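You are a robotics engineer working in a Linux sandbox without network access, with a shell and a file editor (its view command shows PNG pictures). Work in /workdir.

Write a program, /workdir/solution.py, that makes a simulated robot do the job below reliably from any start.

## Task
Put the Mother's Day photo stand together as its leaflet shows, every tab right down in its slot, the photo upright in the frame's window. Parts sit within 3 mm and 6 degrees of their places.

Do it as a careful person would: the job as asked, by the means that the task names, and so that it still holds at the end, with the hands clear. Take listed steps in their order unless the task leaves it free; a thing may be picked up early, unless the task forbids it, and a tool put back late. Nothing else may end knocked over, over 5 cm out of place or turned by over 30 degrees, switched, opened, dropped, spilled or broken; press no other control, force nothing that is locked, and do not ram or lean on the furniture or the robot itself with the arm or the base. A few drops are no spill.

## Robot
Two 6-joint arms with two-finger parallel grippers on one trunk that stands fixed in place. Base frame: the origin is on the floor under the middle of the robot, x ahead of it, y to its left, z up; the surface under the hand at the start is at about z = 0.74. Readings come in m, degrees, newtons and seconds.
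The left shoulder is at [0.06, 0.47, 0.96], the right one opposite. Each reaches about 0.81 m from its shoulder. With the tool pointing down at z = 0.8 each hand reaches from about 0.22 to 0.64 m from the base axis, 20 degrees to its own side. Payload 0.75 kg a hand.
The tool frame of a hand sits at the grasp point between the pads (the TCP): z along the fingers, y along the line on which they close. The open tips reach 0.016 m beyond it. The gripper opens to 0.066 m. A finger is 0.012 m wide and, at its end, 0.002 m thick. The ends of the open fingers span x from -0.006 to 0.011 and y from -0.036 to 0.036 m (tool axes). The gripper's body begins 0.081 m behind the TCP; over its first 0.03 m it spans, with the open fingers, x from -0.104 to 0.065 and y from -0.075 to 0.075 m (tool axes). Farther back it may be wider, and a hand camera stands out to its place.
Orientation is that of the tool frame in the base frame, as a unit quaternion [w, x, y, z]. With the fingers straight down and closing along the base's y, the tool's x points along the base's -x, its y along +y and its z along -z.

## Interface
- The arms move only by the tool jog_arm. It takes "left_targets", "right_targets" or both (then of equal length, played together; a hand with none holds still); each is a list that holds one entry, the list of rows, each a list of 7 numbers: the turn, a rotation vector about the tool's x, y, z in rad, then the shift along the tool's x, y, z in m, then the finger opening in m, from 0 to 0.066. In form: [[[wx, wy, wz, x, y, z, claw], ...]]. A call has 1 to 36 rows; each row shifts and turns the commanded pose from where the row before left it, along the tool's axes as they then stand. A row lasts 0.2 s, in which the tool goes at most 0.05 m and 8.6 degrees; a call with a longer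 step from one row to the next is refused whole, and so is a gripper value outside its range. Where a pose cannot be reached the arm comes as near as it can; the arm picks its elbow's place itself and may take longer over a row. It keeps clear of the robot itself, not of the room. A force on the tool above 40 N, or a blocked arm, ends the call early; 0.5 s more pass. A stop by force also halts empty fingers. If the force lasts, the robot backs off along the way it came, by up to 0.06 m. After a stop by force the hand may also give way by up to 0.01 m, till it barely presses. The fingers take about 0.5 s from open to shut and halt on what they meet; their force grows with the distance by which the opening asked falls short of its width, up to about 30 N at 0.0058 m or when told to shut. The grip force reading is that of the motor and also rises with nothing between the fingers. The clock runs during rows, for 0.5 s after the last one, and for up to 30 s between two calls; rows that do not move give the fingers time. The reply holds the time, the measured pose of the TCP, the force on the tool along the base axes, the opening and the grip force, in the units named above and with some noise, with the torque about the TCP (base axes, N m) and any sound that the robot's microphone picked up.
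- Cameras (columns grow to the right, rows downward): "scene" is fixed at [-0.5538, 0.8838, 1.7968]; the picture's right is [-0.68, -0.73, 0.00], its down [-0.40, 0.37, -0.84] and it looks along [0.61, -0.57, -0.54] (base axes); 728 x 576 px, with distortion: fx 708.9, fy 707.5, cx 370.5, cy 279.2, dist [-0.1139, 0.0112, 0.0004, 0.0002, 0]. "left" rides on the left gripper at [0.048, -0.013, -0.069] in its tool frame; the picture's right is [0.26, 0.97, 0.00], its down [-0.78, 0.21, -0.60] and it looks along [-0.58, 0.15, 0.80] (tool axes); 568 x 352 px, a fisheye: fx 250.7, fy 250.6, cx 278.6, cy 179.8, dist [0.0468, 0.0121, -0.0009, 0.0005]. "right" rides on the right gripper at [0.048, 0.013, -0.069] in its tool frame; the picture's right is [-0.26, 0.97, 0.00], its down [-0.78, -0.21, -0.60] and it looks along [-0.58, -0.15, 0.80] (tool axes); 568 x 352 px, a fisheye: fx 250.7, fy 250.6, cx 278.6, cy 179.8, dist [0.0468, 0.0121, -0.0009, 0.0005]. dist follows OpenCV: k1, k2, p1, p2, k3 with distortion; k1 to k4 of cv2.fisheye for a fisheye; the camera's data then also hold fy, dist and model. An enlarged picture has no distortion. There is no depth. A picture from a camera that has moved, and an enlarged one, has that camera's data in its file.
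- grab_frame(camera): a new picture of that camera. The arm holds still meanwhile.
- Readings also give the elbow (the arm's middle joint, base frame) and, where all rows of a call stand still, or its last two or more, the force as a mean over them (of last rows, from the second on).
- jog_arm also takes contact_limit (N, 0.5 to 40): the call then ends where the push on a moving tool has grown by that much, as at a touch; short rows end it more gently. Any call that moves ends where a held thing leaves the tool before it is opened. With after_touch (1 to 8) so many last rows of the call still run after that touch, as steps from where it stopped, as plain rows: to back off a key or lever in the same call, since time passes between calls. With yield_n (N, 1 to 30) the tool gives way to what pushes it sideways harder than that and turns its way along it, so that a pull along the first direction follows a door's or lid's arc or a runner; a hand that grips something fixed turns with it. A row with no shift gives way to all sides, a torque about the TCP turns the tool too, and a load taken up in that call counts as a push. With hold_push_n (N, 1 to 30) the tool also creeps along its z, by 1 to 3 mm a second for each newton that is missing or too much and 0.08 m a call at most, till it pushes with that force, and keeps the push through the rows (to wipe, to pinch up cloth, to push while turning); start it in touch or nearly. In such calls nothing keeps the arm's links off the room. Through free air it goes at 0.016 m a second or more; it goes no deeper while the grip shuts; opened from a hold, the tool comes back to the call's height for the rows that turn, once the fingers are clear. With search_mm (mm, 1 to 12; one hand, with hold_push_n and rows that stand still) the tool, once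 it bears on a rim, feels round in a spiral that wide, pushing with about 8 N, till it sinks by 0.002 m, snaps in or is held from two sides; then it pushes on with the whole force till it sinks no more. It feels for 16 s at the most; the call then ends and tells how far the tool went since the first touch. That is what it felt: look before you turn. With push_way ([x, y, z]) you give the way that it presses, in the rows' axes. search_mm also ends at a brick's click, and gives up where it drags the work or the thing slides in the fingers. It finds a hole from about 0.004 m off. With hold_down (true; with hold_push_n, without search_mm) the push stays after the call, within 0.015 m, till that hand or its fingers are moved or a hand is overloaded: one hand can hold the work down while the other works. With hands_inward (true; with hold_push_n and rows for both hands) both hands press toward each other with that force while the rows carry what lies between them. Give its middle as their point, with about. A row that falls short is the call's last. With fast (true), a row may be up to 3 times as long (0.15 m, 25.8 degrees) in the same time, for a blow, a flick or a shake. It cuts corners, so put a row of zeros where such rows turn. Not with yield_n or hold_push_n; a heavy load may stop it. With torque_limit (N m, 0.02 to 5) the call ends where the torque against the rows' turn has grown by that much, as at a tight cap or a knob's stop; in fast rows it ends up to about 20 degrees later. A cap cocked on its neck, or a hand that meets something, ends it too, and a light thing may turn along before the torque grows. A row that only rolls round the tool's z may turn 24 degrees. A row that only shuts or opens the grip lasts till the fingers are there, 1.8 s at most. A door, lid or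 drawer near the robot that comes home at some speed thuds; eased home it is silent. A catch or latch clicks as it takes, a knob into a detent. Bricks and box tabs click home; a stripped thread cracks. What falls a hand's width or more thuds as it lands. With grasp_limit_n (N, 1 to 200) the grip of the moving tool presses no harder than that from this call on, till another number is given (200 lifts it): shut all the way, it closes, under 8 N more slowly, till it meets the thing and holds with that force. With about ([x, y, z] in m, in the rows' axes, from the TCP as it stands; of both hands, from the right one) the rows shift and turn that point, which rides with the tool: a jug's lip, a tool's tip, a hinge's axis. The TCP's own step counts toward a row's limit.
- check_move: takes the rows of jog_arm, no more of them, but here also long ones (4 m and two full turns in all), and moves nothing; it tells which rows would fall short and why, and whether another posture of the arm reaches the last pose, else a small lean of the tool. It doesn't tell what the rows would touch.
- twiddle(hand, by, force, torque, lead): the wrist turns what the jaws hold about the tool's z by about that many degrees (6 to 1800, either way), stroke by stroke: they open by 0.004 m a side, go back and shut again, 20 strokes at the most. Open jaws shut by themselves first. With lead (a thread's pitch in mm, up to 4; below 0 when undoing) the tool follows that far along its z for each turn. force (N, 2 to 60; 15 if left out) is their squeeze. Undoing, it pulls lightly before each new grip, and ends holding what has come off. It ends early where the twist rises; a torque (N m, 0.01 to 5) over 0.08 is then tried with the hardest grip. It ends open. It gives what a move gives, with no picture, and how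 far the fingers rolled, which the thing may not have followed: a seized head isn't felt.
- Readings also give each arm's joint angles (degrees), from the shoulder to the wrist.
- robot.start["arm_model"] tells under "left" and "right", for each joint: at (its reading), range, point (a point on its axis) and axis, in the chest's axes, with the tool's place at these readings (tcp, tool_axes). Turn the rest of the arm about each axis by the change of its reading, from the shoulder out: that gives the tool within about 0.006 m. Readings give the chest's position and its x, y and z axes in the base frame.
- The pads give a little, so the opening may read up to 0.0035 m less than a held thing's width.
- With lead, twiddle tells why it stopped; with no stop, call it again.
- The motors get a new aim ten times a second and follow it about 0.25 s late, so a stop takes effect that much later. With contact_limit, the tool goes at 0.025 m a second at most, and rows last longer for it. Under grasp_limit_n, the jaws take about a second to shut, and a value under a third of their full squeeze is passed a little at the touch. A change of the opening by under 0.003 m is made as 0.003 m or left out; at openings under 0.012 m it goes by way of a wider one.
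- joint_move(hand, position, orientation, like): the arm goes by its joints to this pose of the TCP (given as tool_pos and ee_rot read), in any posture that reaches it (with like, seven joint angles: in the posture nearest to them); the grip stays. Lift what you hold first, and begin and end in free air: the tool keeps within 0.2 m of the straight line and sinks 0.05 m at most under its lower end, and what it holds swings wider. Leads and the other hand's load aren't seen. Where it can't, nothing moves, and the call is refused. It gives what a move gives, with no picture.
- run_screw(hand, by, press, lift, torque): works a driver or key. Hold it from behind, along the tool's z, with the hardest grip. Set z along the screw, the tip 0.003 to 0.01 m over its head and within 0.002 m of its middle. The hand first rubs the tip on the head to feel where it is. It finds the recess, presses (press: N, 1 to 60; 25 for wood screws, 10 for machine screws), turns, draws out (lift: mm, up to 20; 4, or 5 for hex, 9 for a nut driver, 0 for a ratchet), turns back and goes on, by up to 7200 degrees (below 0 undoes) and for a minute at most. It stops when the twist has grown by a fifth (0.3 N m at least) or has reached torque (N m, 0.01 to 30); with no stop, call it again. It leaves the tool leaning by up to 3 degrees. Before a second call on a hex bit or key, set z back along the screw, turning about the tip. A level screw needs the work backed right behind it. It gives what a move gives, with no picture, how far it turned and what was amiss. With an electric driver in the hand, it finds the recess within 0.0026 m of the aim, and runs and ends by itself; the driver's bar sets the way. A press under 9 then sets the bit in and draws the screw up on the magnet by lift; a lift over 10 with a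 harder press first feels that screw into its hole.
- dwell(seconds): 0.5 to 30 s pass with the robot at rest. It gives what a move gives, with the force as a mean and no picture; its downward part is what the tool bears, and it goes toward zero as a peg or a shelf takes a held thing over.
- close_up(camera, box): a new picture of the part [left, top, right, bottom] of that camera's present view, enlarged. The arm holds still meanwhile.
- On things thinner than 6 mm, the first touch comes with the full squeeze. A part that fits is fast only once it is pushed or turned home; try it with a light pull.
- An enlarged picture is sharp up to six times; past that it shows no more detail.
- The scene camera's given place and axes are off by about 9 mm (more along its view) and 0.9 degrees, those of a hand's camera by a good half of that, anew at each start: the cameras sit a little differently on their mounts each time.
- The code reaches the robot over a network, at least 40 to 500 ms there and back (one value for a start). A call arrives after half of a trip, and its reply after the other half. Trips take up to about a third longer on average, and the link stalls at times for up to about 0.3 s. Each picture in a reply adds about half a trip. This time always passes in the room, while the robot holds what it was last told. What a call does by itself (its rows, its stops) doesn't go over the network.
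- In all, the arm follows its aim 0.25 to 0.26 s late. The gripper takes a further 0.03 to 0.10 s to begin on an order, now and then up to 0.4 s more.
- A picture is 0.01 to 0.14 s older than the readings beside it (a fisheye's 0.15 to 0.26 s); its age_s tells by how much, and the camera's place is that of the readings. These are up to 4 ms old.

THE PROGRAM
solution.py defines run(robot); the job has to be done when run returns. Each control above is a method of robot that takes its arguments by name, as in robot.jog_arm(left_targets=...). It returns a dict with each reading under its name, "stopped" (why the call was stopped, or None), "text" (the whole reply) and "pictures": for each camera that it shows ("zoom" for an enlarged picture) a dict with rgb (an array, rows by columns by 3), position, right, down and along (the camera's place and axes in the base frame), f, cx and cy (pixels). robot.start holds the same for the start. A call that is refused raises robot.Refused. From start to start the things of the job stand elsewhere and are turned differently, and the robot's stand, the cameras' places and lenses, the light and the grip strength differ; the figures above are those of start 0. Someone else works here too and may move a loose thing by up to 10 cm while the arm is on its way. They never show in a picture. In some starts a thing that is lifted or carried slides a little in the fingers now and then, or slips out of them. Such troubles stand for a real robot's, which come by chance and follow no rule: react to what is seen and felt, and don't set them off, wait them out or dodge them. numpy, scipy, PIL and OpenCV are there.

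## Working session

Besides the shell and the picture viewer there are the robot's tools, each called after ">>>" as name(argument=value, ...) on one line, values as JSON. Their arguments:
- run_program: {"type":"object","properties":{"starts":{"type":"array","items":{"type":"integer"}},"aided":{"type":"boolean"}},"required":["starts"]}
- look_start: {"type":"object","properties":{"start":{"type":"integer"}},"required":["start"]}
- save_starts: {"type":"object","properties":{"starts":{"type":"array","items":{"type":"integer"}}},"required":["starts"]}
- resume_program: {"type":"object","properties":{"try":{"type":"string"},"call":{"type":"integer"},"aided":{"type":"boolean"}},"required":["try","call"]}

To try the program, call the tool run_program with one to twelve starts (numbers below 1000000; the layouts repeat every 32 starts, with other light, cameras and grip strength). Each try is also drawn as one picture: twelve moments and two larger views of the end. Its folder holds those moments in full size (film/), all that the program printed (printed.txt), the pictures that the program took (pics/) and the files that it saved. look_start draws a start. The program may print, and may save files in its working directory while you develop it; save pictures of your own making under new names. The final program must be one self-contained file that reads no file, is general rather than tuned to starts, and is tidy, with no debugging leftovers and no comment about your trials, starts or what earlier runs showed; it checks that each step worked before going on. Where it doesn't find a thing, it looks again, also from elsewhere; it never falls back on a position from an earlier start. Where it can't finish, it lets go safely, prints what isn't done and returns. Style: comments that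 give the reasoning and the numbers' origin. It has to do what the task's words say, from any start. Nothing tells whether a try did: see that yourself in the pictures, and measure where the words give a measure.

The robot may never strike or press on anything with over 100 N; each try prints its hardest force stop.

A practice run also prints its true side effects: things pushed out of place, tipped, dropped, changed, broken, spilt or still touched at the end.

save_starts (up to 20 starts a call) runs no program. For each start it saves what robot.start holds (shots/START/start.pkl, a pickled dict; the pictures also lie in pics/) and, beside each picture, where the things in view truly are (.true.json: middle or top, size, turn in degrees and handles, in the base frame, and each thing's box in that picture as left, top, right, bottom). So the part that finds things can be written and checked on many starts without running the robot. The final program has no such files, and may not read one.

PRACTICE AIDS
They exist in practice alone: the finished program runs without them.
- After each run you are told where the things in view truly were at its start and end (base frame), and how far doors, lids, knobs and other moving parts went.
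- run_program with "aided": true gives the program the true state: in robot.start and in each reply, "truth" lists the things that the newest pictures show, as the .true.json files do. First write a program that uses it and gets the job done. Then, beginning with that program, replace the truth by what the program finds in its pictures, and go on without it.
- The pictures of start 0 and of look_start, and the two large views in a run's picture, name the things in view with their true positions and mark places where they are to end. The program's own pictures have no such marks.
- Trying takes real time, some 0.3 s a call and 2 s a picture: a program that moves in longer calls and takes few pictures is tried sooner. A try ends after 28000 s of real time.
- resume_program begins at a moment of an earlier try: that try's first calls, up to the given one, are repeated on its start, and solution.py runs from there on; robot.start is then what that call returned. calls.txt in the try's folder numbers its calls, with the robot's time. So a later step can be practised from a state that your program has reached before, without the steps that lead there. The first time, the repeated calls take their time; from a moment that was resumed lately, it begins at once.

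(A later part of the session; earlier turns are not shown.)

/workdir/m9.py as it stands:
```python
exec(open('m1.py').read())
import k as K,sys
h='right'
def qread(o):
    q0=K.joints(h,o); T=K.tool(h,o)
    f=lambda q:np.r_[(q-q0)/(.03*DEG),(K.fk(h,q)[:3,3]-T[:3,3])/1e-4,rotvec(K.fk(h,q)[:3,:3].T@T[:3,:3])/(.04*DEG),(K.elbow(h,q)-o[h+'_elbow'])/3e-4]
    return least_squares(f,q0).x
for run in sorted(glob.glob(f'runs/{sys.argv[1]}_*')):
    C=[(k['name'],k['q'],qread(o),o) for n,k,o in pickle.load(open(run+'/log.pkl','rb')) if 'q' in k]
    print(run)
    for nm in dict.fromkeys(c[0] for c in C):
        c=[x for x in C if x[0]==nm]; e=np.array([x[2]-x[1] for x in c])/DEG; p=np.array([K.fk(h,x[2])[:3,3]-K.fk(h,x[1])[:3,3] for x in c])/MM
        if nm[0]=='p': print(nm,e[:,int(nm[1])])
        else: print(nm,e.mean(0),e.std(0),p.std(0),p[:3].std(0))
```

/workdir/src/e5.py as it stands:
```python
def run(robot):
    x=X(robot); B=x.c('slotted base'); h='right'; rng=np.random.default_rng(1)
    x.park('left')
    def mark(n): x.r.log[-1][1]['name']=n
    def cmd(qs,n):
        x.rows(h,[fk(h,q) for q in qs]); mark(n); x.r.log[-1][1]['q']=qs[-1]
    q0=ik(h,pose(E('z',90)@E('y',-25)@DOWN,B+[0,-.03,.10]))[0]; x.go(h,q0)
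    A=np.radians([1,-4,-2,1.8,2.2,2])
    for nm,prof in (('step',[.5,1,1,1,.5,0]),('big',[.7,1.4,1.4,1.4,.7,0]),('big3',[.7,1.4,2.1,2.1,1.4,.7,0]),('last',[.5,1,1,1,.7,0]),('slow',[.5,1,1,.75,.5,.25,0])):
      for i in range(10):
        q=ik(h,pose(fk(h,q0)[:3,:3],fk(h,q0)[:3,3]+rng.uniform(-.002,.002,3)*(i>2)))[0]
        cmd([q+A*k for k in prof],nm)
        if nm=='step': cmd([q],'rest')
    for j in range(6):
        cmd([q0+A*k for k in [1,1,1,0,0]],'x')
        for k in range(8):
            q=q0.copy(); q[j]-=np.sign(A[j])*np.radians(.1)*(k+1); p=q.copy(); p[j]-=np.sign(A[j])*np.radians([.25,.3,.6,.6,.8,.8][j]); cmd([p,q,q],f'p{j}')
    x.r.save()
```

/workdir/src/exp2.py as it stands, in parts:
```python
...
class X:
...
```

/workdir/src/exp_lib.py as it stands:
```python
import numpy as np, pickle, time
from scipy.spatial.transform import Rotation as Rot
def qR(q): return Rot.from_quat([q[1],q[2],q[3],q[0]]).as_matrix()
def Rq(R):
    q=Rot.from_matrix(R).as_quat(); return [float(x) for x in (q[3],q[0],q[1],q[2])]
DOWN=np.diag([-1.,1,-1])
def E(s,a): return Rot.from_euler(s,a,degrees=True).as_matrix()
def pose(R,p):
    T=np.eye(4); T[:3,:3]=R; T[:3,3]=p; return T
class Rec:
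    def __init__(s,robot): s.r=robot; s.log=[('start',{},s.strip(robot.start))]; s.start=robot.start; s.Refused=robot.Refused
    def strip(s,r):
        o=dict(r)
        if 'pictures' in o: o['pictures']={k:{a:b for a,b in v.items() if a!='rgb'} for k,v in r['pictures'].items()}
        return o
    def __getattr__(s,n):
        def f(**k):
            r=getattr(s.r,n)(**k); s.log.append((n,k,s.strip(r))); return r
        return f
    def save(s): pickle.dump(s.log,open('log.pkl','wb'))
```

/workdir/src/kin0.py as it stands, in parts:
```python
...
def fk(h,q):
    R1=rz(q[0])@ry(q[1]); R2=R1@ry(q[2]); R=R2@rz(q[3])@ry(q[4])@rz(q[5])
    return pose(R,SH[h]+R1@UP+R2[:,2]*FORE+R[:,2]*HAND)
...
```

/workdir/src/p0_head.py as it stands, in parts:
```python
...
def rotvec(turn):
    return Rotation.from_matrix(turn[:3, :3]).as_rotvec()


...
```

```bash
cd /workdir && cat m1.py dev.py tools.py; ls start0/pics
```

```text
for f in ['src/p0_head.py','src/p1_shapes.py','src/p3_vision.py','kitp.py','dev.py']: exec(compile(open(f).read(),f,'exec'))
CAM={'left':pose(np.array([[0.25669,-0.77508,-0.57739],[0.9665,0.20602,0.1531],[0.00028,-0.59734,0.80199]]),[.0482,-.01235,-.0675]),
'right':pose(np.array([[-0.25682,-0.77505,-0.57736],[0.96646,-0.20603,-0.15331],[-0.00014,-0.59737,0.80197]]),[.04806,.01355,-.0695])}
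def getviews(run,O):
    V=[]
    for h,js in picgroups(run):
        T=shift(-np.array(O))@campose(js[0]); v=View([Picture(j) for j in js],T,fingers(T@inv(CAM[h]),0)); v.h=h; v.read=T; V.append(v)
    return V
def setpose(v,T):
    for b in v.robot_parts: b.pose=T@inv(v.pose)@b.pose
    v.pose=T
def loc(v,B,R,prior,zoom=False,rules=True):
    v.balance(B+R)
    f=Fit([v if zoom else View(v.pictures[:1],v.pose,v.robot_parts)],B,R,v.pose,prior,rules=rules); T=v.pose; f.after=inv(f.moved)@v.pose; return f
from scipy.spatial import cKDTree
def bundle(V,build,p,free,widths,sig=3.,rules=True,others=lambda v:[TABLE],campri=spread(1,5),verbose=True):
    """build(p, i) -> bodies for view i (cached by caller)"""
    p=dict(p)
    for width in widths:
        Bs=build(p); pert=[build({**p,k:p[k]+.01}) for k in free]
        H=np.eye(len(free))/sig**2; g=np.zeros(len(free)); st=[]; res=[]; trees={}
        for vi,v in enumerate(V):
            sel=(lambda b:b[vi]) if isinstance(Bs[0],list) else (lambda b:b)
            B=sel(Bs); Jc=[];Jp=[];r=[];w=[]
            for pic in v.pictures:
                sc=max(pic.focal[0]/400,1)
                for kind in [Edges]+[Rules]*rules:
                    e=kind(v,pic,B,others(v),int(3+2.5*width*sc),5)
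                    if not len(e.points): continue
                    _,J=e.slopes(v.pose,np.zeros(6)); Jw=J[:,3:]@v.pose[:3,:3].T
                    W=e.score/(1+(e.offset/(width*sc))**2)**2; k=np.arange(len(J)),W.argmax(1)
                    jp=np.zeros((len(J),len(free)))
                    for bi,b in enumerate(B):
                        m=e.owner==bi
                        if not m.any(): continue
                        for ki,Bp in enumerate(pert):
                            b2=sel(Bp)[bi]
                            if id(b2) not in trees:
                                same=b2.shape.planes.shape==b.shape.planes.shape and np.array_equal(b2.shape.planes,b.shape.planes) and np.array_equal(b2.pose,b.pose)
                                if same: trees[id(b2)]=None
                                else:
                                    a=b2.shape.marks[:,1]@b2.pose[:3,:3].T; trees[id(b2)]=cKDTree(np.c_[apply(b2.pose,b2.shape.marks[:,0]),abs(a)*.02])
                            t=trees[id(b2)]
                            if t is None: continue
                            d=t.data[t.query(np.c_[e.points[m],abs(e.along[m])*.02],k=4)[1]][...,:3]-e.points[m][:,None]; a=e.along[m][:,None]; d-=(d*a).sum(-1,keepdims=True)*a
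                            d=d[np.arange(len(d)),norm(d).argmin(1)]; d[norm(d)>5e-5]=0
                            jp[m,ki]=(Jw[m]*d).sum(1)/.01
                    Jc.append(J);Jp.append(jp);r.append(e.offset[k]);w.append(W[k])
            if not Jc: st.append(None); continue
            Jc,Jp,r,w=np.vstack(Jc),np.vstack(Jp),np.hstack(r),np.hstack(w)
            A=np.linalg.inv(Jc.T*w@Jc+np.linalg.inv(campri)); C=Jc.T*w@Jp; gc=Jc.T@(w*r)
            H+=Jp.T*w@Jp-C.T@A@C; g+=Jp.T@(w*r)-C.T@A@gc; st.append((A,C,gc)); res.append((np.sqrt((w*r*r).sum()/w.sum()),w.mean()))
        d=np.linalg.solve(H,g)
        for k,x in zip(free,d): p[k]=float(p[k]+x)
        for v,s in zip(V,st):
            if s: setpose(v,v.pose@inv(motion(s[0]@(s[2]-s[1]@d))))
    if verbose:
        print(np.array(res).T); sd=np.sqrt(np.diag(np.linalg.inv(H)))
        print(' '.join(f'{k}={p[k]:.2f}'+(f'({s:.1f})' if s>.15 else '') for k,s in zip(free,sd)))
    return p
from tools import *
import time,os
np.set_printoptions(precision=2,suppress=True,linewidth=170)
def loadpic(fn):
    j=json.load(open(fn[:-3]+'json')); j['rgb']=cv2.imread(fn)[...,::-1]; return j
def campose(j): return pose(Rotation.from_matrix(np.c_[j['right'],j['down'],j['along']]).as_matrix(),j['position'])
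def picgroups(run):
    out=[]
    for fn in sorted(glob.glob(run+'/pics/*.png'),key=lambda f:int(f.split('/')[-1].split('_')[0])):
        if 'scene' in fn or '/000_' in fn: continue
        if 'zoom' in fn: out[-1][1].append(loadpic(fn))
        else: out.append((fn.split('_')[-1][:-4],[loadpic(fn)]))
    return out
def draw(view,pic,bodies,others=(),fit=None,s=2):
    im=cv2.resize(pic.rgb[...,::-1].astype(np.uint8),None,fx=s,fy=s,interpolation=cv2.INTER_CUBIC)
    if fit is None:
        e=Edges(view,pic,bodies,others,2,3)
        for p in e.start: cv2.circle(im,tuple(((p+.5)*s*16-8).astype(int).tolist()),10,(255,0,255),-1,cv2.LINE_AA,4)
    else:
      for e in fit.edges:
        if e.picture is pic:
            for p,h in zip(e.start+fit.slopes(e)[0][:,None]*e.across,e.hit): cv2.circle(im,tuple(((p+.5)*s*16-8).astype(int).tolist()),12*s,(255,80,0) if h else (0,0,255),-1,cv2.LINE_AA,4)
    return im
def ortho(view,o,u,v,ur,vr,ppm,grid=10,gain=1):
    a,b=np.meshgrid(np.arange(ur[0]*ppm,ur[1]*ppm)/ppm,np.arange(vr[1]*ppm,vr[0]*ppm,-1)/ppm)
    P=apply(inv(view.pose),(np.array(o)+a[...,None]*np.array(u)+b[...,None]*np.array(v))/1000); out=np.zeros(a.shape+(3,),np.uint8)
    for c in view.pictures:
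        p=c.project(P); m=c.shows(p,1); out[m]=((c.sample(p)[...,::-1]/255)**(1/gain)*255)[m]
    if grid:
        ov=out.copy()
        for g in range(-1000,1000,grid):
            cv2.line(ov,(int((g-ur[0])*ppm),0),(int((g-ur[0])*ppm),9999),(255,0,255),1); cv2.line(ov,(0,int((vr[1]-g)*ppm)),(9999,int((vr[1]-g)*ppm)),(255,0,255),1)
        out=cv2.addWeighted(out,.7,ov,.3,0)
        for g in range(-1000,1000,grid):
            for col,w in (((0,0,0),2),((0,255,255),1)):
                cv2.putText(out,str(g),(int((g-ur[0])*ppm)-8,10),0,.35,col,w); cv2.putText(out,str(g),(0,int((vr[1]-g)*ppm)+4),0,.35,col,w)
    return out
import cv2,glob,json,numpy as np,pickle
def sheet(ims,cols,w,out='view/a.png',labels=None):
    t=[]
    for i,im in enumerate(ims):
        lab=labels[i] if labels else None
        if isinstance(im,str): lab=lab or im.split('/')[-1][:-4]; im=cv2.imread(im)
        im=cv2.resize(im,(w,int(im.shape[0]*w/im.shape[1])),interpolation=cv2.INTER_AREA if w<im.shape[1] else cv2.INTER_CUBIC)
        if lab: cv2.putText(im,str(lab),(3,14),0,.5,(0,0,0),3); cv2.putText(im,str(lab),(3,14),0,.5,(0,255,255),1)
        t.append(im)
    h=max(i.shape[0] for i in t); o=np.zeros((h*((len(t)+cols-1)//cols),w*min(cols,len(t)),3),np.uint8)
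    for i,im in enumerate(t): o[i//cols*h:i//cols*h+im.shape[0],i%cols*w:i%cols*w+w]=im
    cv2.imwrite(out,o)
000_left.json
000_left.png
000_right.json
000_right.png
000_scene.json
000_scene.png
```

View /workdir/start0/pics/000_scene.png

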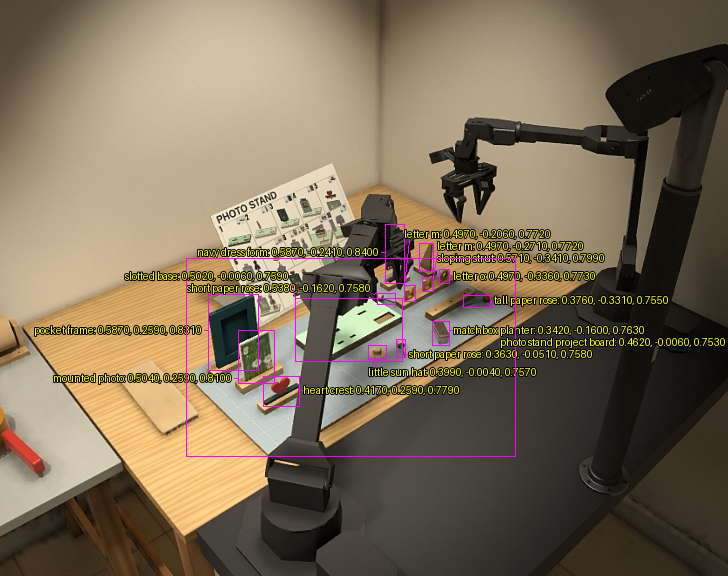

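```bash
cd /workdir && sed -i 's/for k in \[1,1,1,0,0\]/for k in [.5,1,1,.5,0,0]/' src/e5.py && python3 - <<'E'
s=open('src/e5.py').read()
s=s.replace("def run(robot):\n    x=X(robot); ","def run(robot):\n    x=X(robot)\n    try: body(x)\n    finally: x.r.save()\ndef body(x):\n    ")
open('src/e5.py','w').write(s)
E
cat src/exp_lib.py src/kin0.py src/exp2.py src/e5.py > solution.py; ls runs/007_start7 runs/007_start7/pics | head -80; ls view
```

```text
runs/007_start7:
calls.txt
film
film.png
log.pkl
pics
printed.txt
solution.py

runs/007_start7/pics:
000_left.json
000_left.png
000_right.json
000_right.png
000_scene.json
000_scene.png
012_right.json
012_right.png
013_zoom.json
013_zoom.png
014_zoom.json
014_zoom.png
019_right.json
019_right.png
020_zoom.json
020_zoom.png
021_zoom.json
021_zoom.png
024_right.json
024_right.png
025_zoom.json
025_zoom.png
026_zoom.json
026_zoom.png
030_right.json
030_right.png
031_zoom.json
031_zoom.png
032_zoom.json
032_zoom.png
035_right.json
035_right.png
036_zoom.json
036_zoom.png
038_right.json
038_right.png
039_zoom.json
039_zoom.png
040_zoom.json
040_zoom.png
051_right.json
051_right.png
052_zoom.json
052_zoom.png
053_zoom.json
053_zoom.png
060_right.json
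060_right.png
061_zoom.json
061_zoom.png
065_right.json
065_right.png
066_zoom.json
066_zoom.png
069_right.json
069_right.png
070_zoom.json
070_zoom.png
071_zoom.json
071_zoom.png
081_left.json
081_left.png
082_zoom.json
082_zoom.png
083_zoom.json
083_zoom.png
086_left.json
086_left.png
087_zoom.json
087_zoom.png
a.png
scenes0.png
scenes1.png
```

>>> run_program(starts=[0,11], aided=true)

```text
start 0: the program ran to its end; ended at 215 s after 120 calls; force stops 0; side effects: none; picture: runs/012_start0/film.png
truly, at the start (base frame, m): pocket frame middle [0.587, 0.259, 0.831], turned -90.0 degrees; mounted photo middle [0.504, 0.259, 0.81], turned -90.0 degrees; heart crest middle [0.417, 0.259, 0.779], turned -90.0 degrees; sloping strut middle [0.571, -0.341, 0.799], turned -90.0 degrees; navy dress form middle [0.587, -0.241, 0.84], turned -90.0 degrees; little sun hat middle [0.399, -0.004, 0.757], turned -91.0 degrees; letter m middle [0.497, -0.206, 0.772], turned -90.0 degrees; letter o middle [0.497, -0.336, 0.773], turned -90.0 degrees; letter m middle [0.497, -0.271, 0.772], turned -90.0 degrees; matchbox planter middle [0.342, -0.16, 0.763], turned 150.0 degrees; short paper rose middle [0.538, -0.162, 0.758], turned 113.0 degrees; short paper rose middle [0.363, -0.051, 0.758], turned 59.0 degrees; tall paper rose middle [0.376, -0.331, 0.755], turned -25.0 degrees; photo stand project board middle [0.462, -0.006, 0.753], turned -90.0 degrees; slotted base middle [0.502, -0.006, 0.759], turned -90.0 degrees
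truly, at the end (base frame, m): pocket frame middle [0.587, 0.259, 0.831], turned -90.0 degrees; mounted photo middle [0.504, 0.259, 0.81], turned -90.0 degrees; heart crest middle [0.417, 0.259, 0.779], turned -90.0 degrees; sloping strut middle [0.571, -0.341, 0.799], turned -90.0 degrees; navy dress form middle [0.587, -0.241, 0.84], turned -90.0 degrees; little sun hat middle [0.399, -0.004, 0.757], turned -91.0 degrees; letter m middle [0.497, -0.206, 0.772], turned -90.0 degrees; letter o middle [0.497, -0.336, 0.773], turned -90.0 degrees; letter m middle [0.497, -0.271, 0.772], turned -90.0 degrees; matchbox planter middle [0.342, -0.16, 0.763], turned 150.0 degrees; short paper rose middle [0.538, -0.162, 0.758], turned 113.0 degrees; short paper rose middle [0.363, -0.051, 0.758], turned 59.0 degrees; tall paper rose middle [0.376, -0.331, 0.755], turned -25.0 degrees; slotted base middle [0.502, -0.006, 0.759], turned -90.0 degrees; photo stand project board middle [0.462, -0.006, 0.753], turned -90.0 degrees; photo stand leaflet middle [0.789, -0.055, 0.873], turned -84.0 degrees

start 11: the program ran to its end; ended at 223 s after 120 calls; force stops 0; side effects: none; picture: runs/012_start11/film.png
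truly, at the start (base frame, m): pocket frame middle [0.587, 0.259, 0.831], turned -90.0 degrees; mounted photo middle [0.504, 0.259, 0.81], turned -90.0 degrees; heart crest middle [0.417, 0.259, 0.779], turned -90.0 degrees; sloping strut middle [0.571, -0.341, 0.799], turned -90.0 degrees; navy dress form middle [0.587, -0.241, 0.84], turned -90.0 degrees; little sun hat middle [0.342, 0.141, 0.757], turned -81.0 degrees; letter m middle [0.497, -0.206, 0.772], turned -90.0 degrees; letter o middle [0.497, -0.336, 0.773], turned -90.0 degrees; letter m middle [0.497, -0.271, 0.772], turned -90.0 degrees; matchbox planter middle [0.388, -0.016, 0.763], turned -147.0 degrees; short paper rose middle [0.381, 0.052, 0.758], turned -94.0 degrees; short paper rose middle [0.594, -0.027, 0.758], turned -14.0 degrees; tall paper rose middle [0.622, -0.254, 0.755], turned 164.0 degrees; photo stand project board middle [0.462, -0.006, 0.753], turned -90.0 degrees; slotted base middle [0.502, -0.006, 0.759], turned -90.0 degrees; photo stand leaflet middle [0.773, -0.104, 0.873], turned -85.0 degrees
truly, at the end (base frame, m): pocket frame middle [0.587, 0.259, 0.831], turned -90.0 degrees; mounted photo middle [0.504, 0.259, 0.81], turned -90.0 degrees; heart crest middle [0.417, 0.259, 0.779], turned -90.0 degrees; sloping strut middle [0.571, -0.341, 0.799], turned -90.0 degrees; navy dress form middle [0.587, -0.241, 0.84], turned -90.0 degrees; little sun hat middle [0.342, 0.141, 0.757], turned -81.0 degrees; letter m middle [0.497, -0.206, 0.772], turned -90.0 degrees; letter o middle [0.497, -0.336, 0.773], turned -90.0 degrees; letter m middle [0.497, -0.271, 0.772], turned -90.0 degrees; matchbox planter middle [0.388, -0.016, 0.763], turned -147.0 degrees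; short paper rose middle [0.381, 0.052, 0.758], turned -94.0 degrees; short paper rose middle [0.594, -0.027, 0.758], turned -14.0 degrees; tall paper rose middle [0.622, -0.254, 0.755], turned 164.0 degrees; slotted base middle [0.502, -0.006, 0.759], turned -90.0 degrees; photo stand project board middle [0.462, -0.006, 0.753], turned -90.0 degrees; photo stand leaflet middle [0.773, -0.104, 0.873], turned -85.0 degrees
```

```bash
cd /workdir && python3 m9.py 012; cat m7.py; cat src/e4.py
```

```text
runs/012_start0
step [0.13 0.35 0.01 0.02 0.27 0.1 ] [0.06 0.24 0.41 0.11 0.28 0.16] [0.76 0.35 0.82] [0.2  0.13 0.31]
rest [ 0.12  0.44  0.05 -0.07  0.24  0.08] [0.06 0.18 0.38 0.14 0.22 0.16] [0.86 0.81 1.15] [0.27 0.06 0.4 ]
big [ 0.09  0.43 -0.14  0.04  0.35  0.19] [0.08 0.2  0.39 0.16 0.28 0.19] [0.34 0.69 0.96] [0.48 0.38 0.62]
big3 [0.11 0.32 0.   0.05 0.33 0.05] [0.09 0.21 0.49 0.18 0.33 0.26] [0.72 0.68 1.03] [0.33 0.23 0.86]
last [ 0.13  0.12  0.22 -0.03  0.18  0.13] [0.06 0.14 0.25 0.11 0.2  0.19] [0.55 0.65 0.59] [0.42 0.26 0.52]
slow [ 0.1   0.15  0.22 -0.02  0.21  0.11] [0.08 0.13 0.24 0.16 0.26 0.19] [0.38 0.42 0.54] [0.05 0.17 0.1 ]
x [ 0.07  0.09  0.48 -0.    0.07 -0.1 ] [0.05 0.21 0.42 0.16 0.26 0.1 ] [0.78 0.37 0.88] [0.65 0.5  0.55]
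p0 [-0.09 -0.01  0.03 -0.   -0.04 -0.02  0.02  0.01]
p1 [0.07 0.16 0.22 0.13 0.16 0.27 0.15 0.36]
p2 [0.81 1.1  1.18 1.18 1.09 0.81 0.69 0.98]
p3 [-0.33 -0.24 -0.13 -0.34 -0.15 -0.21 -0.23 -0.11]
p4 [-0.16 -0.46 -0.46 -0.44 -0.13 -0.06 -0.46 -0.25]
p5 [-0.09 -0.17 -0.11 -0.51 -0.39 -0.49 -0.39 -0.41]
runs/012_start11
step [ 0.1   0.28 -0.01  0.04  0.38  0.1 ] [0.14 0.37 0.71 0.17 0.43 0.31] [1.04 1.17 1.66] [1.11 1.36 0.73]
rest [0.08 0.31 0.06 0.   0.31 0.06] [0.14 0.36 0.73 0.16 0.41 0.3 ] [1.15 1.23 1.59] [1.1  1.44 1.05]
big [ 0.14  0.25  0.12 -0.    0.2   0.16] [0.21 0.49 0.92 0.14 0.53 0.43] [1.56 2.03 1.02] [0.86 0.31 0.54]
big3 [0.09 0.21 0.1  0.01 0.32 0.15] [0.21 0.42 0.77 0.16 0.39 0.25] [1.52 1.76 1.51] [1.4  1.63 1.1 ]
last [ 0.09  0.37 -0.21 -0.05  0.43  0.13] [0.16 0.46 0.85 0.16 0.4  0.23] [1.62 1.46 1.49] [1.4  1.76 1.41]
slow [ 0.09  0.36 -0.06  0.04  0.31  0.14] [0.11 0.22 0.44 0.08 0.29 0.16] [0.83 1.12 1.05] [0.34 0.7  1.45]
x [ 0.05  0.02  0.81  0.1  -0.04 -0.18] [0.22 0.35 0.45 0.12 0.26 0.29] [1.37 1.82 1.81] [1.86 2.1  2.11]
p0 [-0.13 -0.1  -0.01 -0.11 -0.07 -0.15 -0.16 -0.15]
p1 [ 0.44  0.47  0.43  0.32  0.2   0.09  0.   -0.07]
p2 [1.27 1.02 1.08 0.68 0.48 0.61 0.49 0.68]
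p3 [-0.13 -0.16 -0.25 -0.13 -0.13 -0.04 -0.11 -0.03]
p4 [-0.25 -0.53 -0.47 -0.23 -0.75 -0.46  0.04 -0.05]
p5 [-0.68 -0.58 -0.49 -0.29 -0.29 -0.08 -0.7  -0.57]
exec(open('m1.py').read())
import k as K
B=board(P0); R=rough()+[TABLE]; h='right'
def qread(o):
    q0=K.joints(h,o); T=K.tool(h,o)
    f=lambda q:np.r_[(q-q0)/(.03*DEG),(K.fk(h,q)[:3,3]-T[:3,3])/5e-5,rotvec(K.fk(h,q)[:3,:3].T@T[:3,:3])/(.04*DEG),(K.elbow(h,q)-o[h+'_elbow'])/3e-4]
    return least_squares(f,q0).x
out={}
for s,O in [(0,[.502,-.006,0]),(6,[.452,-.006,0]),(11,[.502,-.006,0])]:
    run=f'runs/009_start{s}'; V=getviews(run,O); log=pickle.load(open(run+'/log.pkl','rb')); i=0; D=[]; C=[]
    for n,k,o in log:
        if 'right_tool_pos' in o: last=o; lk=k
        if 'q' in k: C.append((k['name'],k['q'],qread(o),o))
        if n=='grab_frame':
            v=V[i]; i+=1; v.robot_parts=fingers(v.pose@inv(CAM[h]),last['right_width'])
            setpose(v,loc(v,B+R[:1],R[1:],spread(3,7),rules=False).after); f=loc(v,B+R[:1],R[1:],spread(.7,3)); setpose(v,f.after)
            D.append(dict(name=k['name'],q=qread(last),qc=lk.get('q'),T=shift(O)@v.pose,read=shift(O)@v.read,info=f.info,share=f.share,n=f.count))
    out[s]=(D,C)
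pickle.dump(out,open('sysid.pkl','wb'))
def run(robot):
    x=X(robot); B=x.c('slotted base'); h='right'; rng=np.random.default_rng(1)
    x.park('left')
    def mark(n): x.r.log[-1][1]['name']=n
    def pic(n): x.r.grab_frame(camera=h); mark(n)
    def cmd(qs,n):
        x.rows(h,[fk(h,q) for q in qs]); mark(n); x.r.log[-1][1]['q']=qs[-1]
    q0=ik(h,pose(E('z',-90)@E('y',25)@DOWN,B+[0,-.03,.13])); q1=ik(h,pose(E('z',90)@E('y',-25)@DOWN,B+[0,-.03,.13]))
    q0=q1[0]; x.go(h,q0)
    for w in (.066,.04,.02,.01):
        x.rows(h,[x.T[h]]*3,w=w); pic('w'); x.r.close_up(camera=h,box=[130,60,430,260] if w>.03 else [200,90,360,250])
    for j in range(6):
        for sg in (1,-1):
            e=np.eye(6)[j]*np.radians(3)*sg
            cmd([q0+e*k for k in (.5,1,1,.8,.6,.4,.2,0,0,0)],f'j{j}{sg}'); pic('back')
    for amp,n in ((1.5,20),(1.0,20),(1.0,10)):
      for i in range(5):
        q=ik(h,pose(fk(h,q0)[:3,:3],fk(h,q0)[:3,3]+rng.uniform(-.002,.002,3)))[0]
        A=np.radians([.4,1,.6,.5,.6,.6])*amp
        cmd([q+A*(-1)**k*(1-k/n) for k in range(n+1)],f'd{amp}_{n}')
        if n==20 and amp==1: pic('dith')
    for j in range(6):
        q=x.q[h].copy()
        for k in range(10):
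            q=q.copy(); q[j]+=np.radians([.06,-.15,.1,.1,.1,.12][j]); cmd([q],f's{j}')
    k=0
    while k<28:
        T=pose(E('z',rng.uniform(-40,130))@E('y',-rng.uniform(0,60))@E('z',rng.uniform(-180,180))@DOWN,B+[rng.uniform(-.17,.05),rng.uniform(-.3,.05),rng.uniform(.08,.25)])
        s=[q for q in ik(h,T) if q[4]>.3 and q[0]>.1]
        if not s or not x.free(T,.03) or (T@CAM[h])[2,2]>-.75: continue
        if x.go(h,s[0]): cmd([s[0]],'r'); pic('rand'); k+=1
    x.r.save()
```

```bash
cd /workdir && cat > m10.py <<'E'
exec(open('m9.py').read().split('for run in')[0])
def jac(q):
    T=K.fk(h,q); return np.array([np.r_[K.fk(h,q+d)[:3,3]-T[:3,3],rotvec(K.fk(h,q+d)[:3,:3]@T[:3,:3].T)]/1e-6 for d in np.eye(6)*1e-6]).T
for run in ['runs/012_start0','runs/012_start11']:
    C=[(k['name'],k['q'],qread(o),o) for n,k,o in pickle.load(open(run+'/log.pkl','rb')) if 'q' in k]
    e=np.array([c[2]-c[1] for c in C]); tau=np.array([jac(c[2]).T@np.r_[c[3]['right_ft_force'],c[3]['right_torque']] for c in C])
    print(C[0][1]/DEG,[ (np.polyfit(e[:,j],tau[:,j],1),np.corrcoef(e[:,j],tau[:,j])[0,1].round(2)) for j in range(6)])
    if '11' in run:
      t0=0
      for c,t in zip(C,tau):
        if c[0] in('step','rest','slow','big'): print(c[0],round(c[3]['t']-t0,1),(c[2]-c[1])/DEG,t)
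        t0=c[3]['t']
print(jac(C[0][1])[:3]*DEG/MM); print(C[0][3]['text'])
E
python3 m10.py
```

```text
[ 38.34  50.86  51.3   21.75  63.44 -59.  ] [(array([-41.86,   0.07]), np.float64(-0.15)), (array([-8.04, -0.7 ]), np.float64(-0.04)), (array([52.92, -0.84]), np.float64(0.52)), (array([6.77, 0.13]), np.float64(0.14)), (array([-24.68,  -0.03]), np.float64(-0.23)), (array([3.04, 0.02]), np.float64(0.53))]
[ 38.34  50.86  51.3   21.75  63.44 -59.  ] [(array([-14.29,   0.12]), np.float64(-0.11)), (array([ 9.57, -0.58]), np.float64(0.07)), (array([31.84, -0.36]), np.float64(0.37)), (array([22.23,  0.1 ]), np.float64(0.33)), (array([-7.37,  0.19]), np.float64(-0.07)), (array([2.08, 0.01]), np.float64(0.4))]
step 30.6 [-0.01  0.24 -0.3   0.17  0.56  0.21] [ 0.27 -1.14 -0.88  0.33 -0.24  0.07]
rest 1.1 [-0.04  0.3  -0.28  0.14  0.53  0.12] [-0.61 -1.21 -1.01  0.03 -0.38  0.01]
step 2.0 [ 0.32  0.06 -0.12 -0.25  0.52  0.41] [-0.01 -1.11 -0.93  0.21 -0.32  0.06]
rest 1.0 [ 0.28  0.06 -0.01 -0.23  0.44  0.32] [ 0.12 -1.54 -0.97  0.26 -0.17  0.04]
step 2.0 [-0.17  0.15  0.09  0.16  0.43 -0.29] [ 0.2  -1.28 -1.1   0.3  -0.39  0.05]
rest 1.0 [-0.19  0.22  0.18  0.06  0.36 -0.26] [ 0.34 -0.68 -0.42  0.23 -0.    0.02]
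step 2.0 [ 0.1   1.26 -1.48 -0.1   1.33  0.47] [ 0.04 -0.25  0.45  0.07  0.62  0.06]
rest 1.0 [ 0.07  1.27 -1.47 -0.14  1.21  0.48] [ 0.22 -0.77 -0.33  0.17  0.11  0.05]
step 2.0 [ 0.26  0.16  0.22 -0.08  0.32  0.29] [-0.16 -1.1  -0.95  0.16 -0.36  0.03]
rest 1.0 [ 0.26  0.17  0.44 -0.12  0.15  0.27] [ 0.2  -0.99 -0.65  0.2  -0.12  0.01]
step 2.0 [ 0.06 -0.03  1.01  0.25 -0.19 -0.34] [ 0.04 -0.31 -0.16  0.11  0.03  0.04]
rest 1.0 [ 0.03  0.03  1.    0.18 -0.19 -0.35] [-0.06 -0.44 -0.29  0.13 -0.02  0.04]
step 2.0 [-0.01 -0.15  1.2   0.33 -0.35 -0.41] [ 0.25 -0.94 -0.81  0.24 -0.27  0.02]
rest 1.0 [-0.03 -0.13  1.29  0.33 -0.39 -0.49] [ 0.21 -1.71 -1.28  0.33 -0.31  0.  ]
step 2.0 [ 0.15  0.38 -0.16 -0.02  0.35  0.26] [ 0.19 -0.96 -0.77  0.25 -0.22  0.05]
rest 1.0 [ 0.12  0.38 -0.04 -0.02  0.29  0.24] [ 0.41 -0.5  -0.17  0.18  0.13  0.01]
step 2.0 [ 0.18  0.46 -0.47 -0.05  0.44  0.15] [-0.05 -0.66 -0.65  0.14 -0.28  0.01]
rest 1.0 [ 0.17  0.52 -0.46 -0.12  0.4   0.15] [-0.03 -1.19 -1.06  0.16 -0.41 -0.01]
step 2.0 [ 0.15  0.26 -0.12 -0.07  0.36  0.22] [-0.48 -1.17 -1.06  0.17 -0.44  0.08]
rest 1.0 [ 0.13  0.28 -0.03 -0.06  0.26  0.13] [ 0.38 -1.31 -0.98  0.29 -0.23  0.03]
big 2.0 [0.14 0.17 0.18 0.08 0.23 0.13] [ 0.48 -1.65 -1.08  0.41 -0.18  0.06]
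big 2.0 [ 0.26  0.18 -0.1  -0.19  0.54  0.44] [-0.16 -0.27 -0.09  0.02  0.08  0.02]
big 2.0 [ 0.08  0.77 -1.02 -0.25  1.11  0.59] [ 0.2  -0.62 -0.18  0.16  0.2   0.03]
big 2.0 [ 0.18 -0.1   0.66 -0.12 -0.02  0.18] [-0.28 -1.42 -1.07  0.14 -0.32  0.02]
big 2.0 [ 0.13 -0.63  1.84  0.08 -0.79 -0.4 ] [-0.43 -1.3  -0.89  0.13 -0.22  0.05]
big 2.0 [-0.31  0.25  0.48  0.2  -0.   -0.73] [-0.12 -0.66 -0.81  0.15 -0.42  0.02]
big 2.0 [ 0.14 -0.32  1.28  0.11 -0.52 -0.1 ] [ 0.62 -1.05 -0.82  0.4  -0.18  0.06]
big 2.1 [-0.02  1.09 -1.13 -0.04  0.69  0.29] [-0.5  -1.25 -1.06  0.06 -0.41 -0.01]
big 2.0 [ 0.3   0.48 -0.4  -0.01  0.41  0.51] [-0.6  -1.24 -0.96  0.08 -0.32  0.04]
big 2.0 [ 0.52  0.6  -0.59  0.1   0.38  0.66] [-0.12 -1.51 -1.39  0.22 -0.58 -0.  ]
slow 2.1 [ 0.23  0.42 -0.42  0.05  0.47  0.21] [ 0.23 -1.46 -1.18  0.31 -0.37  0.01]
slow 2.3 [ 0.2   0.22  0.38 -0.06  0.05  0.3 ] [ 0.64 -0.46  0.7   0.16  0.88  0.01]
slow 2.2 [ 0.2   0.36 -0.54 -0.03  0.82  0.31] [ 0.4  -0.74 -0.59  0.23 -0.13  0.  ]
slow 2.2 [-0.04  0.25  0.17  0.03  0.18  0.1 ] [ 0.52 -0.36  0.33  0.19  0.49  0.02]
slow 2.2 [ 0.08  0.27  0.15  0.    0.11 -0.06] [ 0.43 -0.25  0.32  0.15  0.44  0.04]
slow 2.2 [ 0.12 -0.04  0.73  0.05 -0.22  0.03] [ 0.24 -0.38  0.11  0.14  0.28  0.07]
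slow 2.2 [-0.06  0.25  0.17  0.24  0.48 -0.18] [-0.05 -0.86 -0.64  0.13 -0.15  0.02]
slow 2.2 [-0.07  0.59 -0.3  -0.04  0.47  0.18] [ 0.06 -0.98 -0.4   0.13  0.11  0.01]
slow 2.2 [ 0.05  0.81 -0.78  0.08  0.58  0.19] [-0.75 -1.57 -1.4   0.09 -0.6   0.03]
slow 2.3 [ 0.22  0.42 -0.19  0.05  0.19  0.35] [-0.11 -1.37 -0.96  0.22 -0.22  0.04]
[[ -7.57  -1.38  -3.34  -1.61  -2.99   0.  ]
 [  7.71  -1.09  -2.64   2.42  -1.63   0.  ]
 [  0.   -10.75  -6.03   1.13  -0.76   0.  ]]
t: 30.6
left_tool_pos: [0.384, 0.5869, 1.0578]
left_ee_rot: [0.07, -0.172, 0.983, 0.012]
left_ft_force: [5.0, 1.3, 2.3]
left_torque: [-0.09, 0.09, 0.03]
left_width: 0.066
left_grip_force: 0.0
left_joint angles: [-19.9, -8.2, 0.0, 100.1, 0.1, 79.9, -0.1]
left_elbow: [0.075, 0.4759, 1.2651]
right_tool_pos: [0.5008, -0.0361, 0.858]
right_ee_rot: [0.149, -0.689, 0.691, 0.156]
right_ft_force: [0.9, 1.5, 1.8]
right_torque: [-0.02, 0.16, 0.0]
right_width: 0.066
right_grip_force: 0.1
right_joint angles: [38.3, 51.1, 0.0, 51.0, 21.9, 64.0, -58.8]
right_elbow: [0.2719, -0.3019, 1.102]
right joints allow a turn about the tool's z of: [230.0, -110.0]
chest position: [0.0, -0.0002, 0.9599]
chest axes: [[1.0, 0.0, 0.0], [0.0, 1.0, 0.0], [0.0, 0.0, 1.0]]
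```

```bash
cd /workdir && cat > m11.py <<'E'
exec(open('m10.py').read().split("for run in ['")[0])
S=pickle.load(open('sysid.pkl','rb'))
D,C=S[11]; q0=None;t0=0
for c in C:
    if c[0][0]=='s':
        tau=jac(c[2]).T@np.r_[c[3]['right_ft_force'],c[3]['right_torque']]
        print(c[0],round(c[3]['t']-t0,1),(c[2]-p)/DEG,(c[2]-c[1])/DEG,tau)
    p=c[2];t0=c[3]['t']
E
python3 m11.py
```

```text
s0 1.0 [-0.01 -0.03  0.19 -0.   -0.1  -0.02] [-0.21  2.14  0.35 -0.24 -0.   -0.11] [-0.16 -0.08 -1.54  0.1  -1.48  0.  ]
s0 1.0 [ 0.01 -0.01  0.01  0.    0.01  0.  ] [-0.27  2.13  0.36 -0.24  0.01 -0.11] [-0.64  0.02 -1.05 -0.04 -1.05  0.03]
s0 1.0 [ 0.01 -0.    0.    0.   -0.    0.  ] [-0.32  2.13  0.36 -0.23  0.   -0.11] [-0.34 -0.31 -0.76  0.03 -0.59  0.01]
s0 1.0 [0. 0. 0. 0. 0. 0.] [-0.38  2.13  0.36 -0.23  0.   -0.11] [-0.22  0.14 -0.66  0.04 -0.73  0.01]
s0 1.0 [ 0.16  0.02  0.08 -0.02 -0.19 -0.01] [-0.28  2.16  0.44 -0.25 -0.19 -0.12] [-0.39 -0.74 -2.08  0.19 -1.7   0.01]
s0 1.0 [ 0.15  0.03  0.01  0.02 -0.13  0.04] [-0.19  2.19  0.45 -0.23 -0.31 -0.08] [-1.61 -1.09 -2.15 -0.15 -1.64  0.  ]
s0 1.0 [ 0.07  0.   -0.01 -0.04  0.02  0.1 ] [-0.18  2.19  0.43 -0.27 -0.3   0.02] [-0.74  0.68  0.09 -0.2  -0.3   0.01]
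s0 1.0 [ 0.   -0.04 -0.1  -0.01  0.38  0.02] [-0.24  2.14  0.34 -0.28  0.09  0.05] [-0.06  1.54  1.64 -0.24  0.82  0.01]
s0 1.0 [0. 0. 0. 0. 0. 0.] [-0.3   2.14  0.34 -0.28  0.09  0.05] [ 0.17  1.61  1.64 -0.15  0.81  0.05]
s0 1.0 [ 0.19  0.03 -0.11 -0.01 -0.01 -0.01] [-0.17  2.18  0.22 -0.29  0.07  0.03] [ 0.49  1.66  1.57 -0.09  0.73 -0.01]
s1 1.1 [ 0.04 -0.02 -0.01  0.   -0.01 -0.02] [-0.13  2.31  0.22 -0.29  0.07  0.02] [ 0.63  1.02  0.79  0.04  0.27 -0.01]
s1 1.0 [ 0.    0.01 -0.01 -0.    0.08  0.01] [-0.13  2.47  0.2  -0.29  0.15  0.02] [-0.12  0.62  0.23 -0.09 -0.16 -0.02]
s1 1.0 [ 0.   -0.   -0.26 -0.09  0.35 -0.01] [-0.12  2.62 -0.06 -0.38  0.5   0.02] [-0.31  1.14  1.39 -0.26  0.76  0.  ]
s1 1.0 [-0.    0.01 -0.03  0.17 -0.02 -0.02] [-0.13  2.78 -0.08 -0.21  0.48 -0.  ] [ 0.19  1.03  0.94 -0.11  0.43  0.01]
s1 1.0 [-0.01 -0.02  0.    0.02 -0.02  0.05] [-0.14  2.92 -0.08 -0.19  0.46  0.04] [-0.4   1.24 -0.05 -0.22 -0.68 -0.03]
s1 1.0 [ 0.01 -0.05 -0.23 -0.01  0.32 -0.01] [-0.13  3.01 -0.31 -0.2   0.79  0.03] [ 0.11  2.08  1.6  -0.29  0.51  0.  ]
s1 1.0 [-0.01  0.04 -0.05 -0.1  -0.11 -0.01] [-0.14  3.21 -0.36 -0.31  0.68  0.02] [-0.52  0.53 -0.8  -0.02 -1.04  0.03]
s1 1.0 [ 0.   -0.1  -0.03  0.08 -0.21 -0.01] [-0.14  3.25 -0.39 -0.23  0.47  0.02] [-0.75 -0.91 -2.57  0.08 -2.13 -0.01]
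s1 1.0 [ 0.   -0.01  0.03 -0.    0.02 -0.  ] [-0.14  3.39 -0.36 -0.23  0.49  0.02] [-0.17  1.08 -0.05 -0.12 -0.64 -0.03]
s1 1.0 [ 0.   -0.03  0.04  0.03  0.26 -0.02] [-0.13  3.51 -0.32 -0.19  0.75  0.  ] [-0.27  1.    0.41 -0.21 -0.17 -0.  ]
s2 1.0 [0. 0. 0. 0. 0. 0.] [-0.13  3.51 -0.42 -0.19  0.75  0.  ] [ 0.33  1.2   0.41  0.   -0.19  0.01]
s2 1.0 [ 0.   -0.11 -0.01 -0.   -0.01  0.01] [-0.13  3.4  -0.53 -0.2   0.74  0.01] [-0.48  0.3  -1.31 -0.05 -1.44 -0.03]
s2 1.0 [ 0.01 -0.18  0.28 -0.03 -0.23 -0.02] [-0.12  3.22 -0.35 -0.23  0.52 -0.01] [-0.78 -0.65 -2.5   0.02 -2.19 -0.04]
s2 1.0 [ 0.   -0.02  0.17  0.02 -0.13 -0.08] [-0.12  3.2  -0.28 -0.21  0.39 -0.09] [-1.39 -0.07 -2.12 -0.17 -2.13  0.01]
s2 1.0 [-0.02 -0.06  0.22  0.01 -0.18 -0.09] [-0.13  3.15 -0.16 -0.2   0.21 -0.18] [-0.45 -0.97 -2.69  0.19 -2.21  0.02]
s2 1.0 [ 0.01 -0.03  0.09 -0.1  -0.04  0.03] [-0.13  3.12 -0.17 -0.3   0.17 -0.15] [-0.47 -0.45 -2.1   0.11 -1.94 -0.  ]
s2 1.0 [-0.01 -0.03  0.19  0.    0.01 -0.06] [-0.13  3.09 -0.08 -0.29  0.18 -0.21] [-1.24 -0.83 -2.44 -0.04 -2.03 -0.04]
s2 1.1 [ 0.02 -0.19  0.58 -0.02 -0.36  0.02] [-0.11  2.9   0.4  -0.31 -0.18 -0.19] [-0.27 -0.41 -2.04  0.15 -1.81  0.  ]
s2 1.0 [-0.01  0.    0.    0.21  0.01  0.  ] [-0.12  2.9   0.3  -0.1  -0.17 -0.19] [-0.56  0.4  -1.66  0.   -1.9   0.01]
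s2 1.0 [ 0.01  0.    0.01 -0.01  0.01 -0.02] [-0.11  2.9   0.21 -0.11 -0.17 -0.21] [-0.76 -1.2  -2.61  0.12 -2.01  0.02]
s3 1.0 [0. 0. 0. 0. 0. 0.] [-0.11  2.9   0.21 -0.21 -0.17 -0.21] [-0.36 -0.61 -2.31  0.13 -2.03 -0.02]
s3 1.0 [-0.   -0.22  0.43  0.02 -0.05  0.04] [-0.12  2.68  0.63 -0.29 -0.21 -0.17] [-1.23 -0.77 -2.7  -0.07 -2.29 -0.02]
s3 1.0 [-0.01 -0.04  0.08  0.17 -0.02 -0.03] [-0.12  2.64  0.72 -0.23 -0.23 -0.2 ] [-0.55 -0.57 -2.36  0.1  -2.09 -0.01]
s3 1.0 [ 0.01 -0.17  0.26  0.02  0.04  0.  ] [-0.11  2.47  0.98 -0.3  -0.19 -0.2 ] [-0.28  0.62 -0.3  -0.11 -0.64 -0.04]
s3 1.0 [0. 0. 0. 0. 0. 0.] [-0.11  2.47  0.98 -0.4  -0.19 -0.2 ] [-0.24  0.81 -0.11 -0.12 -0.53  0.  ]
s3 1.0 [-0.02 -0.02 -0.37  0.04  0.26  0.  ] [-0.14  2.45  0.61 -0.46  0.06 -0.2 ] [ 0.34  1.59  1.43 -0.18  0.59  0.01]
s3 1.0 [0. 0. 0. 0. 0. 0.] [-0.14  2.45  0.61 -0.56  0.06 -0.2 ] [ 0.77  1.28  1.29 -0.08  0.63 -0.05]
s3 1.0 [ 0.05  0.02 -0.05 -0.02  0.03  0.09] [-0.09  2.47  0.56 -0.69  0.09 -0.11] [ 0.11  1.06  0.82 -0.19  0.29 -0.04]
s3 1.0 [ 0.07 -0.03  0.04 -0.02 -0.05  0.11] [-0.02  2.44  0.6  -0.81  0.05  0.  ] [-0.1   1.49  1.18 -0.26  0.38 -0.02]
s3 1.0 [-0.01  0.05 -0.06  0.71  0.04 -0.1 ] [-0.03  2.49  0.55 -0.2   0.08 -0.1 ] [-0.61  0.76 -0.08 -0.23 -0.42 -0.01]
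s4 1.0 [0. 0. 0. 0. 0. 0.] [-0.03  2.49  0.55 -0.2  -0.02 -0.1 ] [-0.35  0.48 -0.37 -0.19 -0.54 -0.05]
s4 1.1 [0. 0. 0. 0. 0. 0.] [-0.03  2.49  0.55 -0.2  -0.12 -0.1 ] [-0.39  0.02 -0.75 -0.02 -0.73  0.03]
s4 1.0 [0. 0. 0. 0. 0. 0.] [-0.03  2.49  0.55 -0.2  -0.22 -0.1 ] [-0.28  0.02 -0.8  -0.02 -0.79 -0.02]
s4 1.0 [-0.01 -0.05 -0.15 -0.22  0.48  0.29] [-0.04  2.44  0.39 -0.42  0.16  0.18] [-0.23  1.68  1.55 -0.31  0.67 -0.01]
s4 1.0 [ 0.01  0.03  0.04  0.19 -0.28 -0.1 ] [-0.03  2.48  0.43 -0.23 -0.21  0.08] [-0.22 -0.31 -1.91  0.16 -1.72  0.02]
s4 1.0 [ 0.    0.01  0.   -0.   -0.   -0.  ] [-0.03  2.48  0.44 -0.23 -0.32  0.08] [-1.16 -0.83 -2.35 -0.01 -1.95 -0.01]
s4 1.0 [0. 0. 0. 0. 0. 0.] [-0.03  2.48  0.44 -0.23 -0.42  0.08] [-0.57 -0.81 -2.23  0.08 -1.8   0.01]
s4 1.0 [-0.   -0.01  0.01 -0.07  0.11  0.02] [-0.03  2.48  0.44 -0.3  -0.41  0.1 ] [-0.27  0.38 -0.35 -0.03 -0.61  0.01]
s4 1.0 [0. 0. 0. 0. 0. 0.] [-0.03  2.48  0.44 -0.3  -0.51  0.1 ] [-0.27 -0.01 -0.88  0.05 -0.95  0.  ]
s4 1.0 [0. 0. 0. 0. 0. 0.] [-0.03  2.48  0.44 -0.3  -0.61  0.1 ] [-0.44  0.41 -0.52 -0.01 -0.8   0.01]
s5 1.0 [0. 0. 0. 0. 0. 0.] [-0.03  2.48  0.44 -0.3  -0.61 -0.02] [-0.11  0.24 -0.85  0.09 -0.99  0.01]
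s5 1.0 [0. 0. 0. 0. 0. 0.] [-0.03  2.48  0.44 -0.3  -0.61 -0.14] [-0.57 -0.06 -1.08 -0.02 -1.1  -0.02]
s5 1.0 [0. 0. 0. 0. 0. 0.] [-0.03  2.48  0.44 -0.3  -0.61 -0.26] [-0.5  -0.3  -1.25  0.07 -1.14  0.01]
s5 1.0 [-0.02 -0.05 -0.19  0.1   0.91  0.03] [-0.05  2.43  0.25 -0.2   0.31 -0.36] [ 0.02  1.73  1.78 -0.35  0.85 -0.02]
s5 1.0 [-0.   -0.01 -0.    0.    0.    0.  ] [-0.05  2.42  0.25 -0.2   0.31 -0.48] [ 0.41  1.46  1.63 -0.23  0.85 -0.08]
s5 1.1 [ 0.01  0.03 -0.41  0.03  0.2   0.08] [-0.05  2.45 -0.16 -0.17  0.51 -0.52] [ 0.46  1.49  1.73 -0.16  0.97 -0.01]
s5 1.0 [ 0.01 -0.   -0.   -0.12  0.01  0.39] [-0.03  2.45 -0.16 -0.3   0.52 -0.24] [-0.22  0.13 -0.17 -0.09 -0.2  -0.02]
s5 1.0 [0. 0. 0. 0. 0. 0.] [-0.03  2.45 -0.16 -0.3   0.52 -0.36] [-0.    0.34  0.19 -0.12  0.05 -0.04]
s5 1.0 [-0.   -0.    0.    0.   -0.    0.03] [-0.03  2.45 -0.16 -0.29  0.52 -0.46] [-0.36  0.44  0.21 -0.22 -0.   -0.03]
s5 1.0 [0. 0. 0. 0. 0. 0.] [-0.03  2.45 -0.16 -0.29  0.52 -0.58] [ 0.26  1.01  0.51 -0.08  0.03 -0.05]
```

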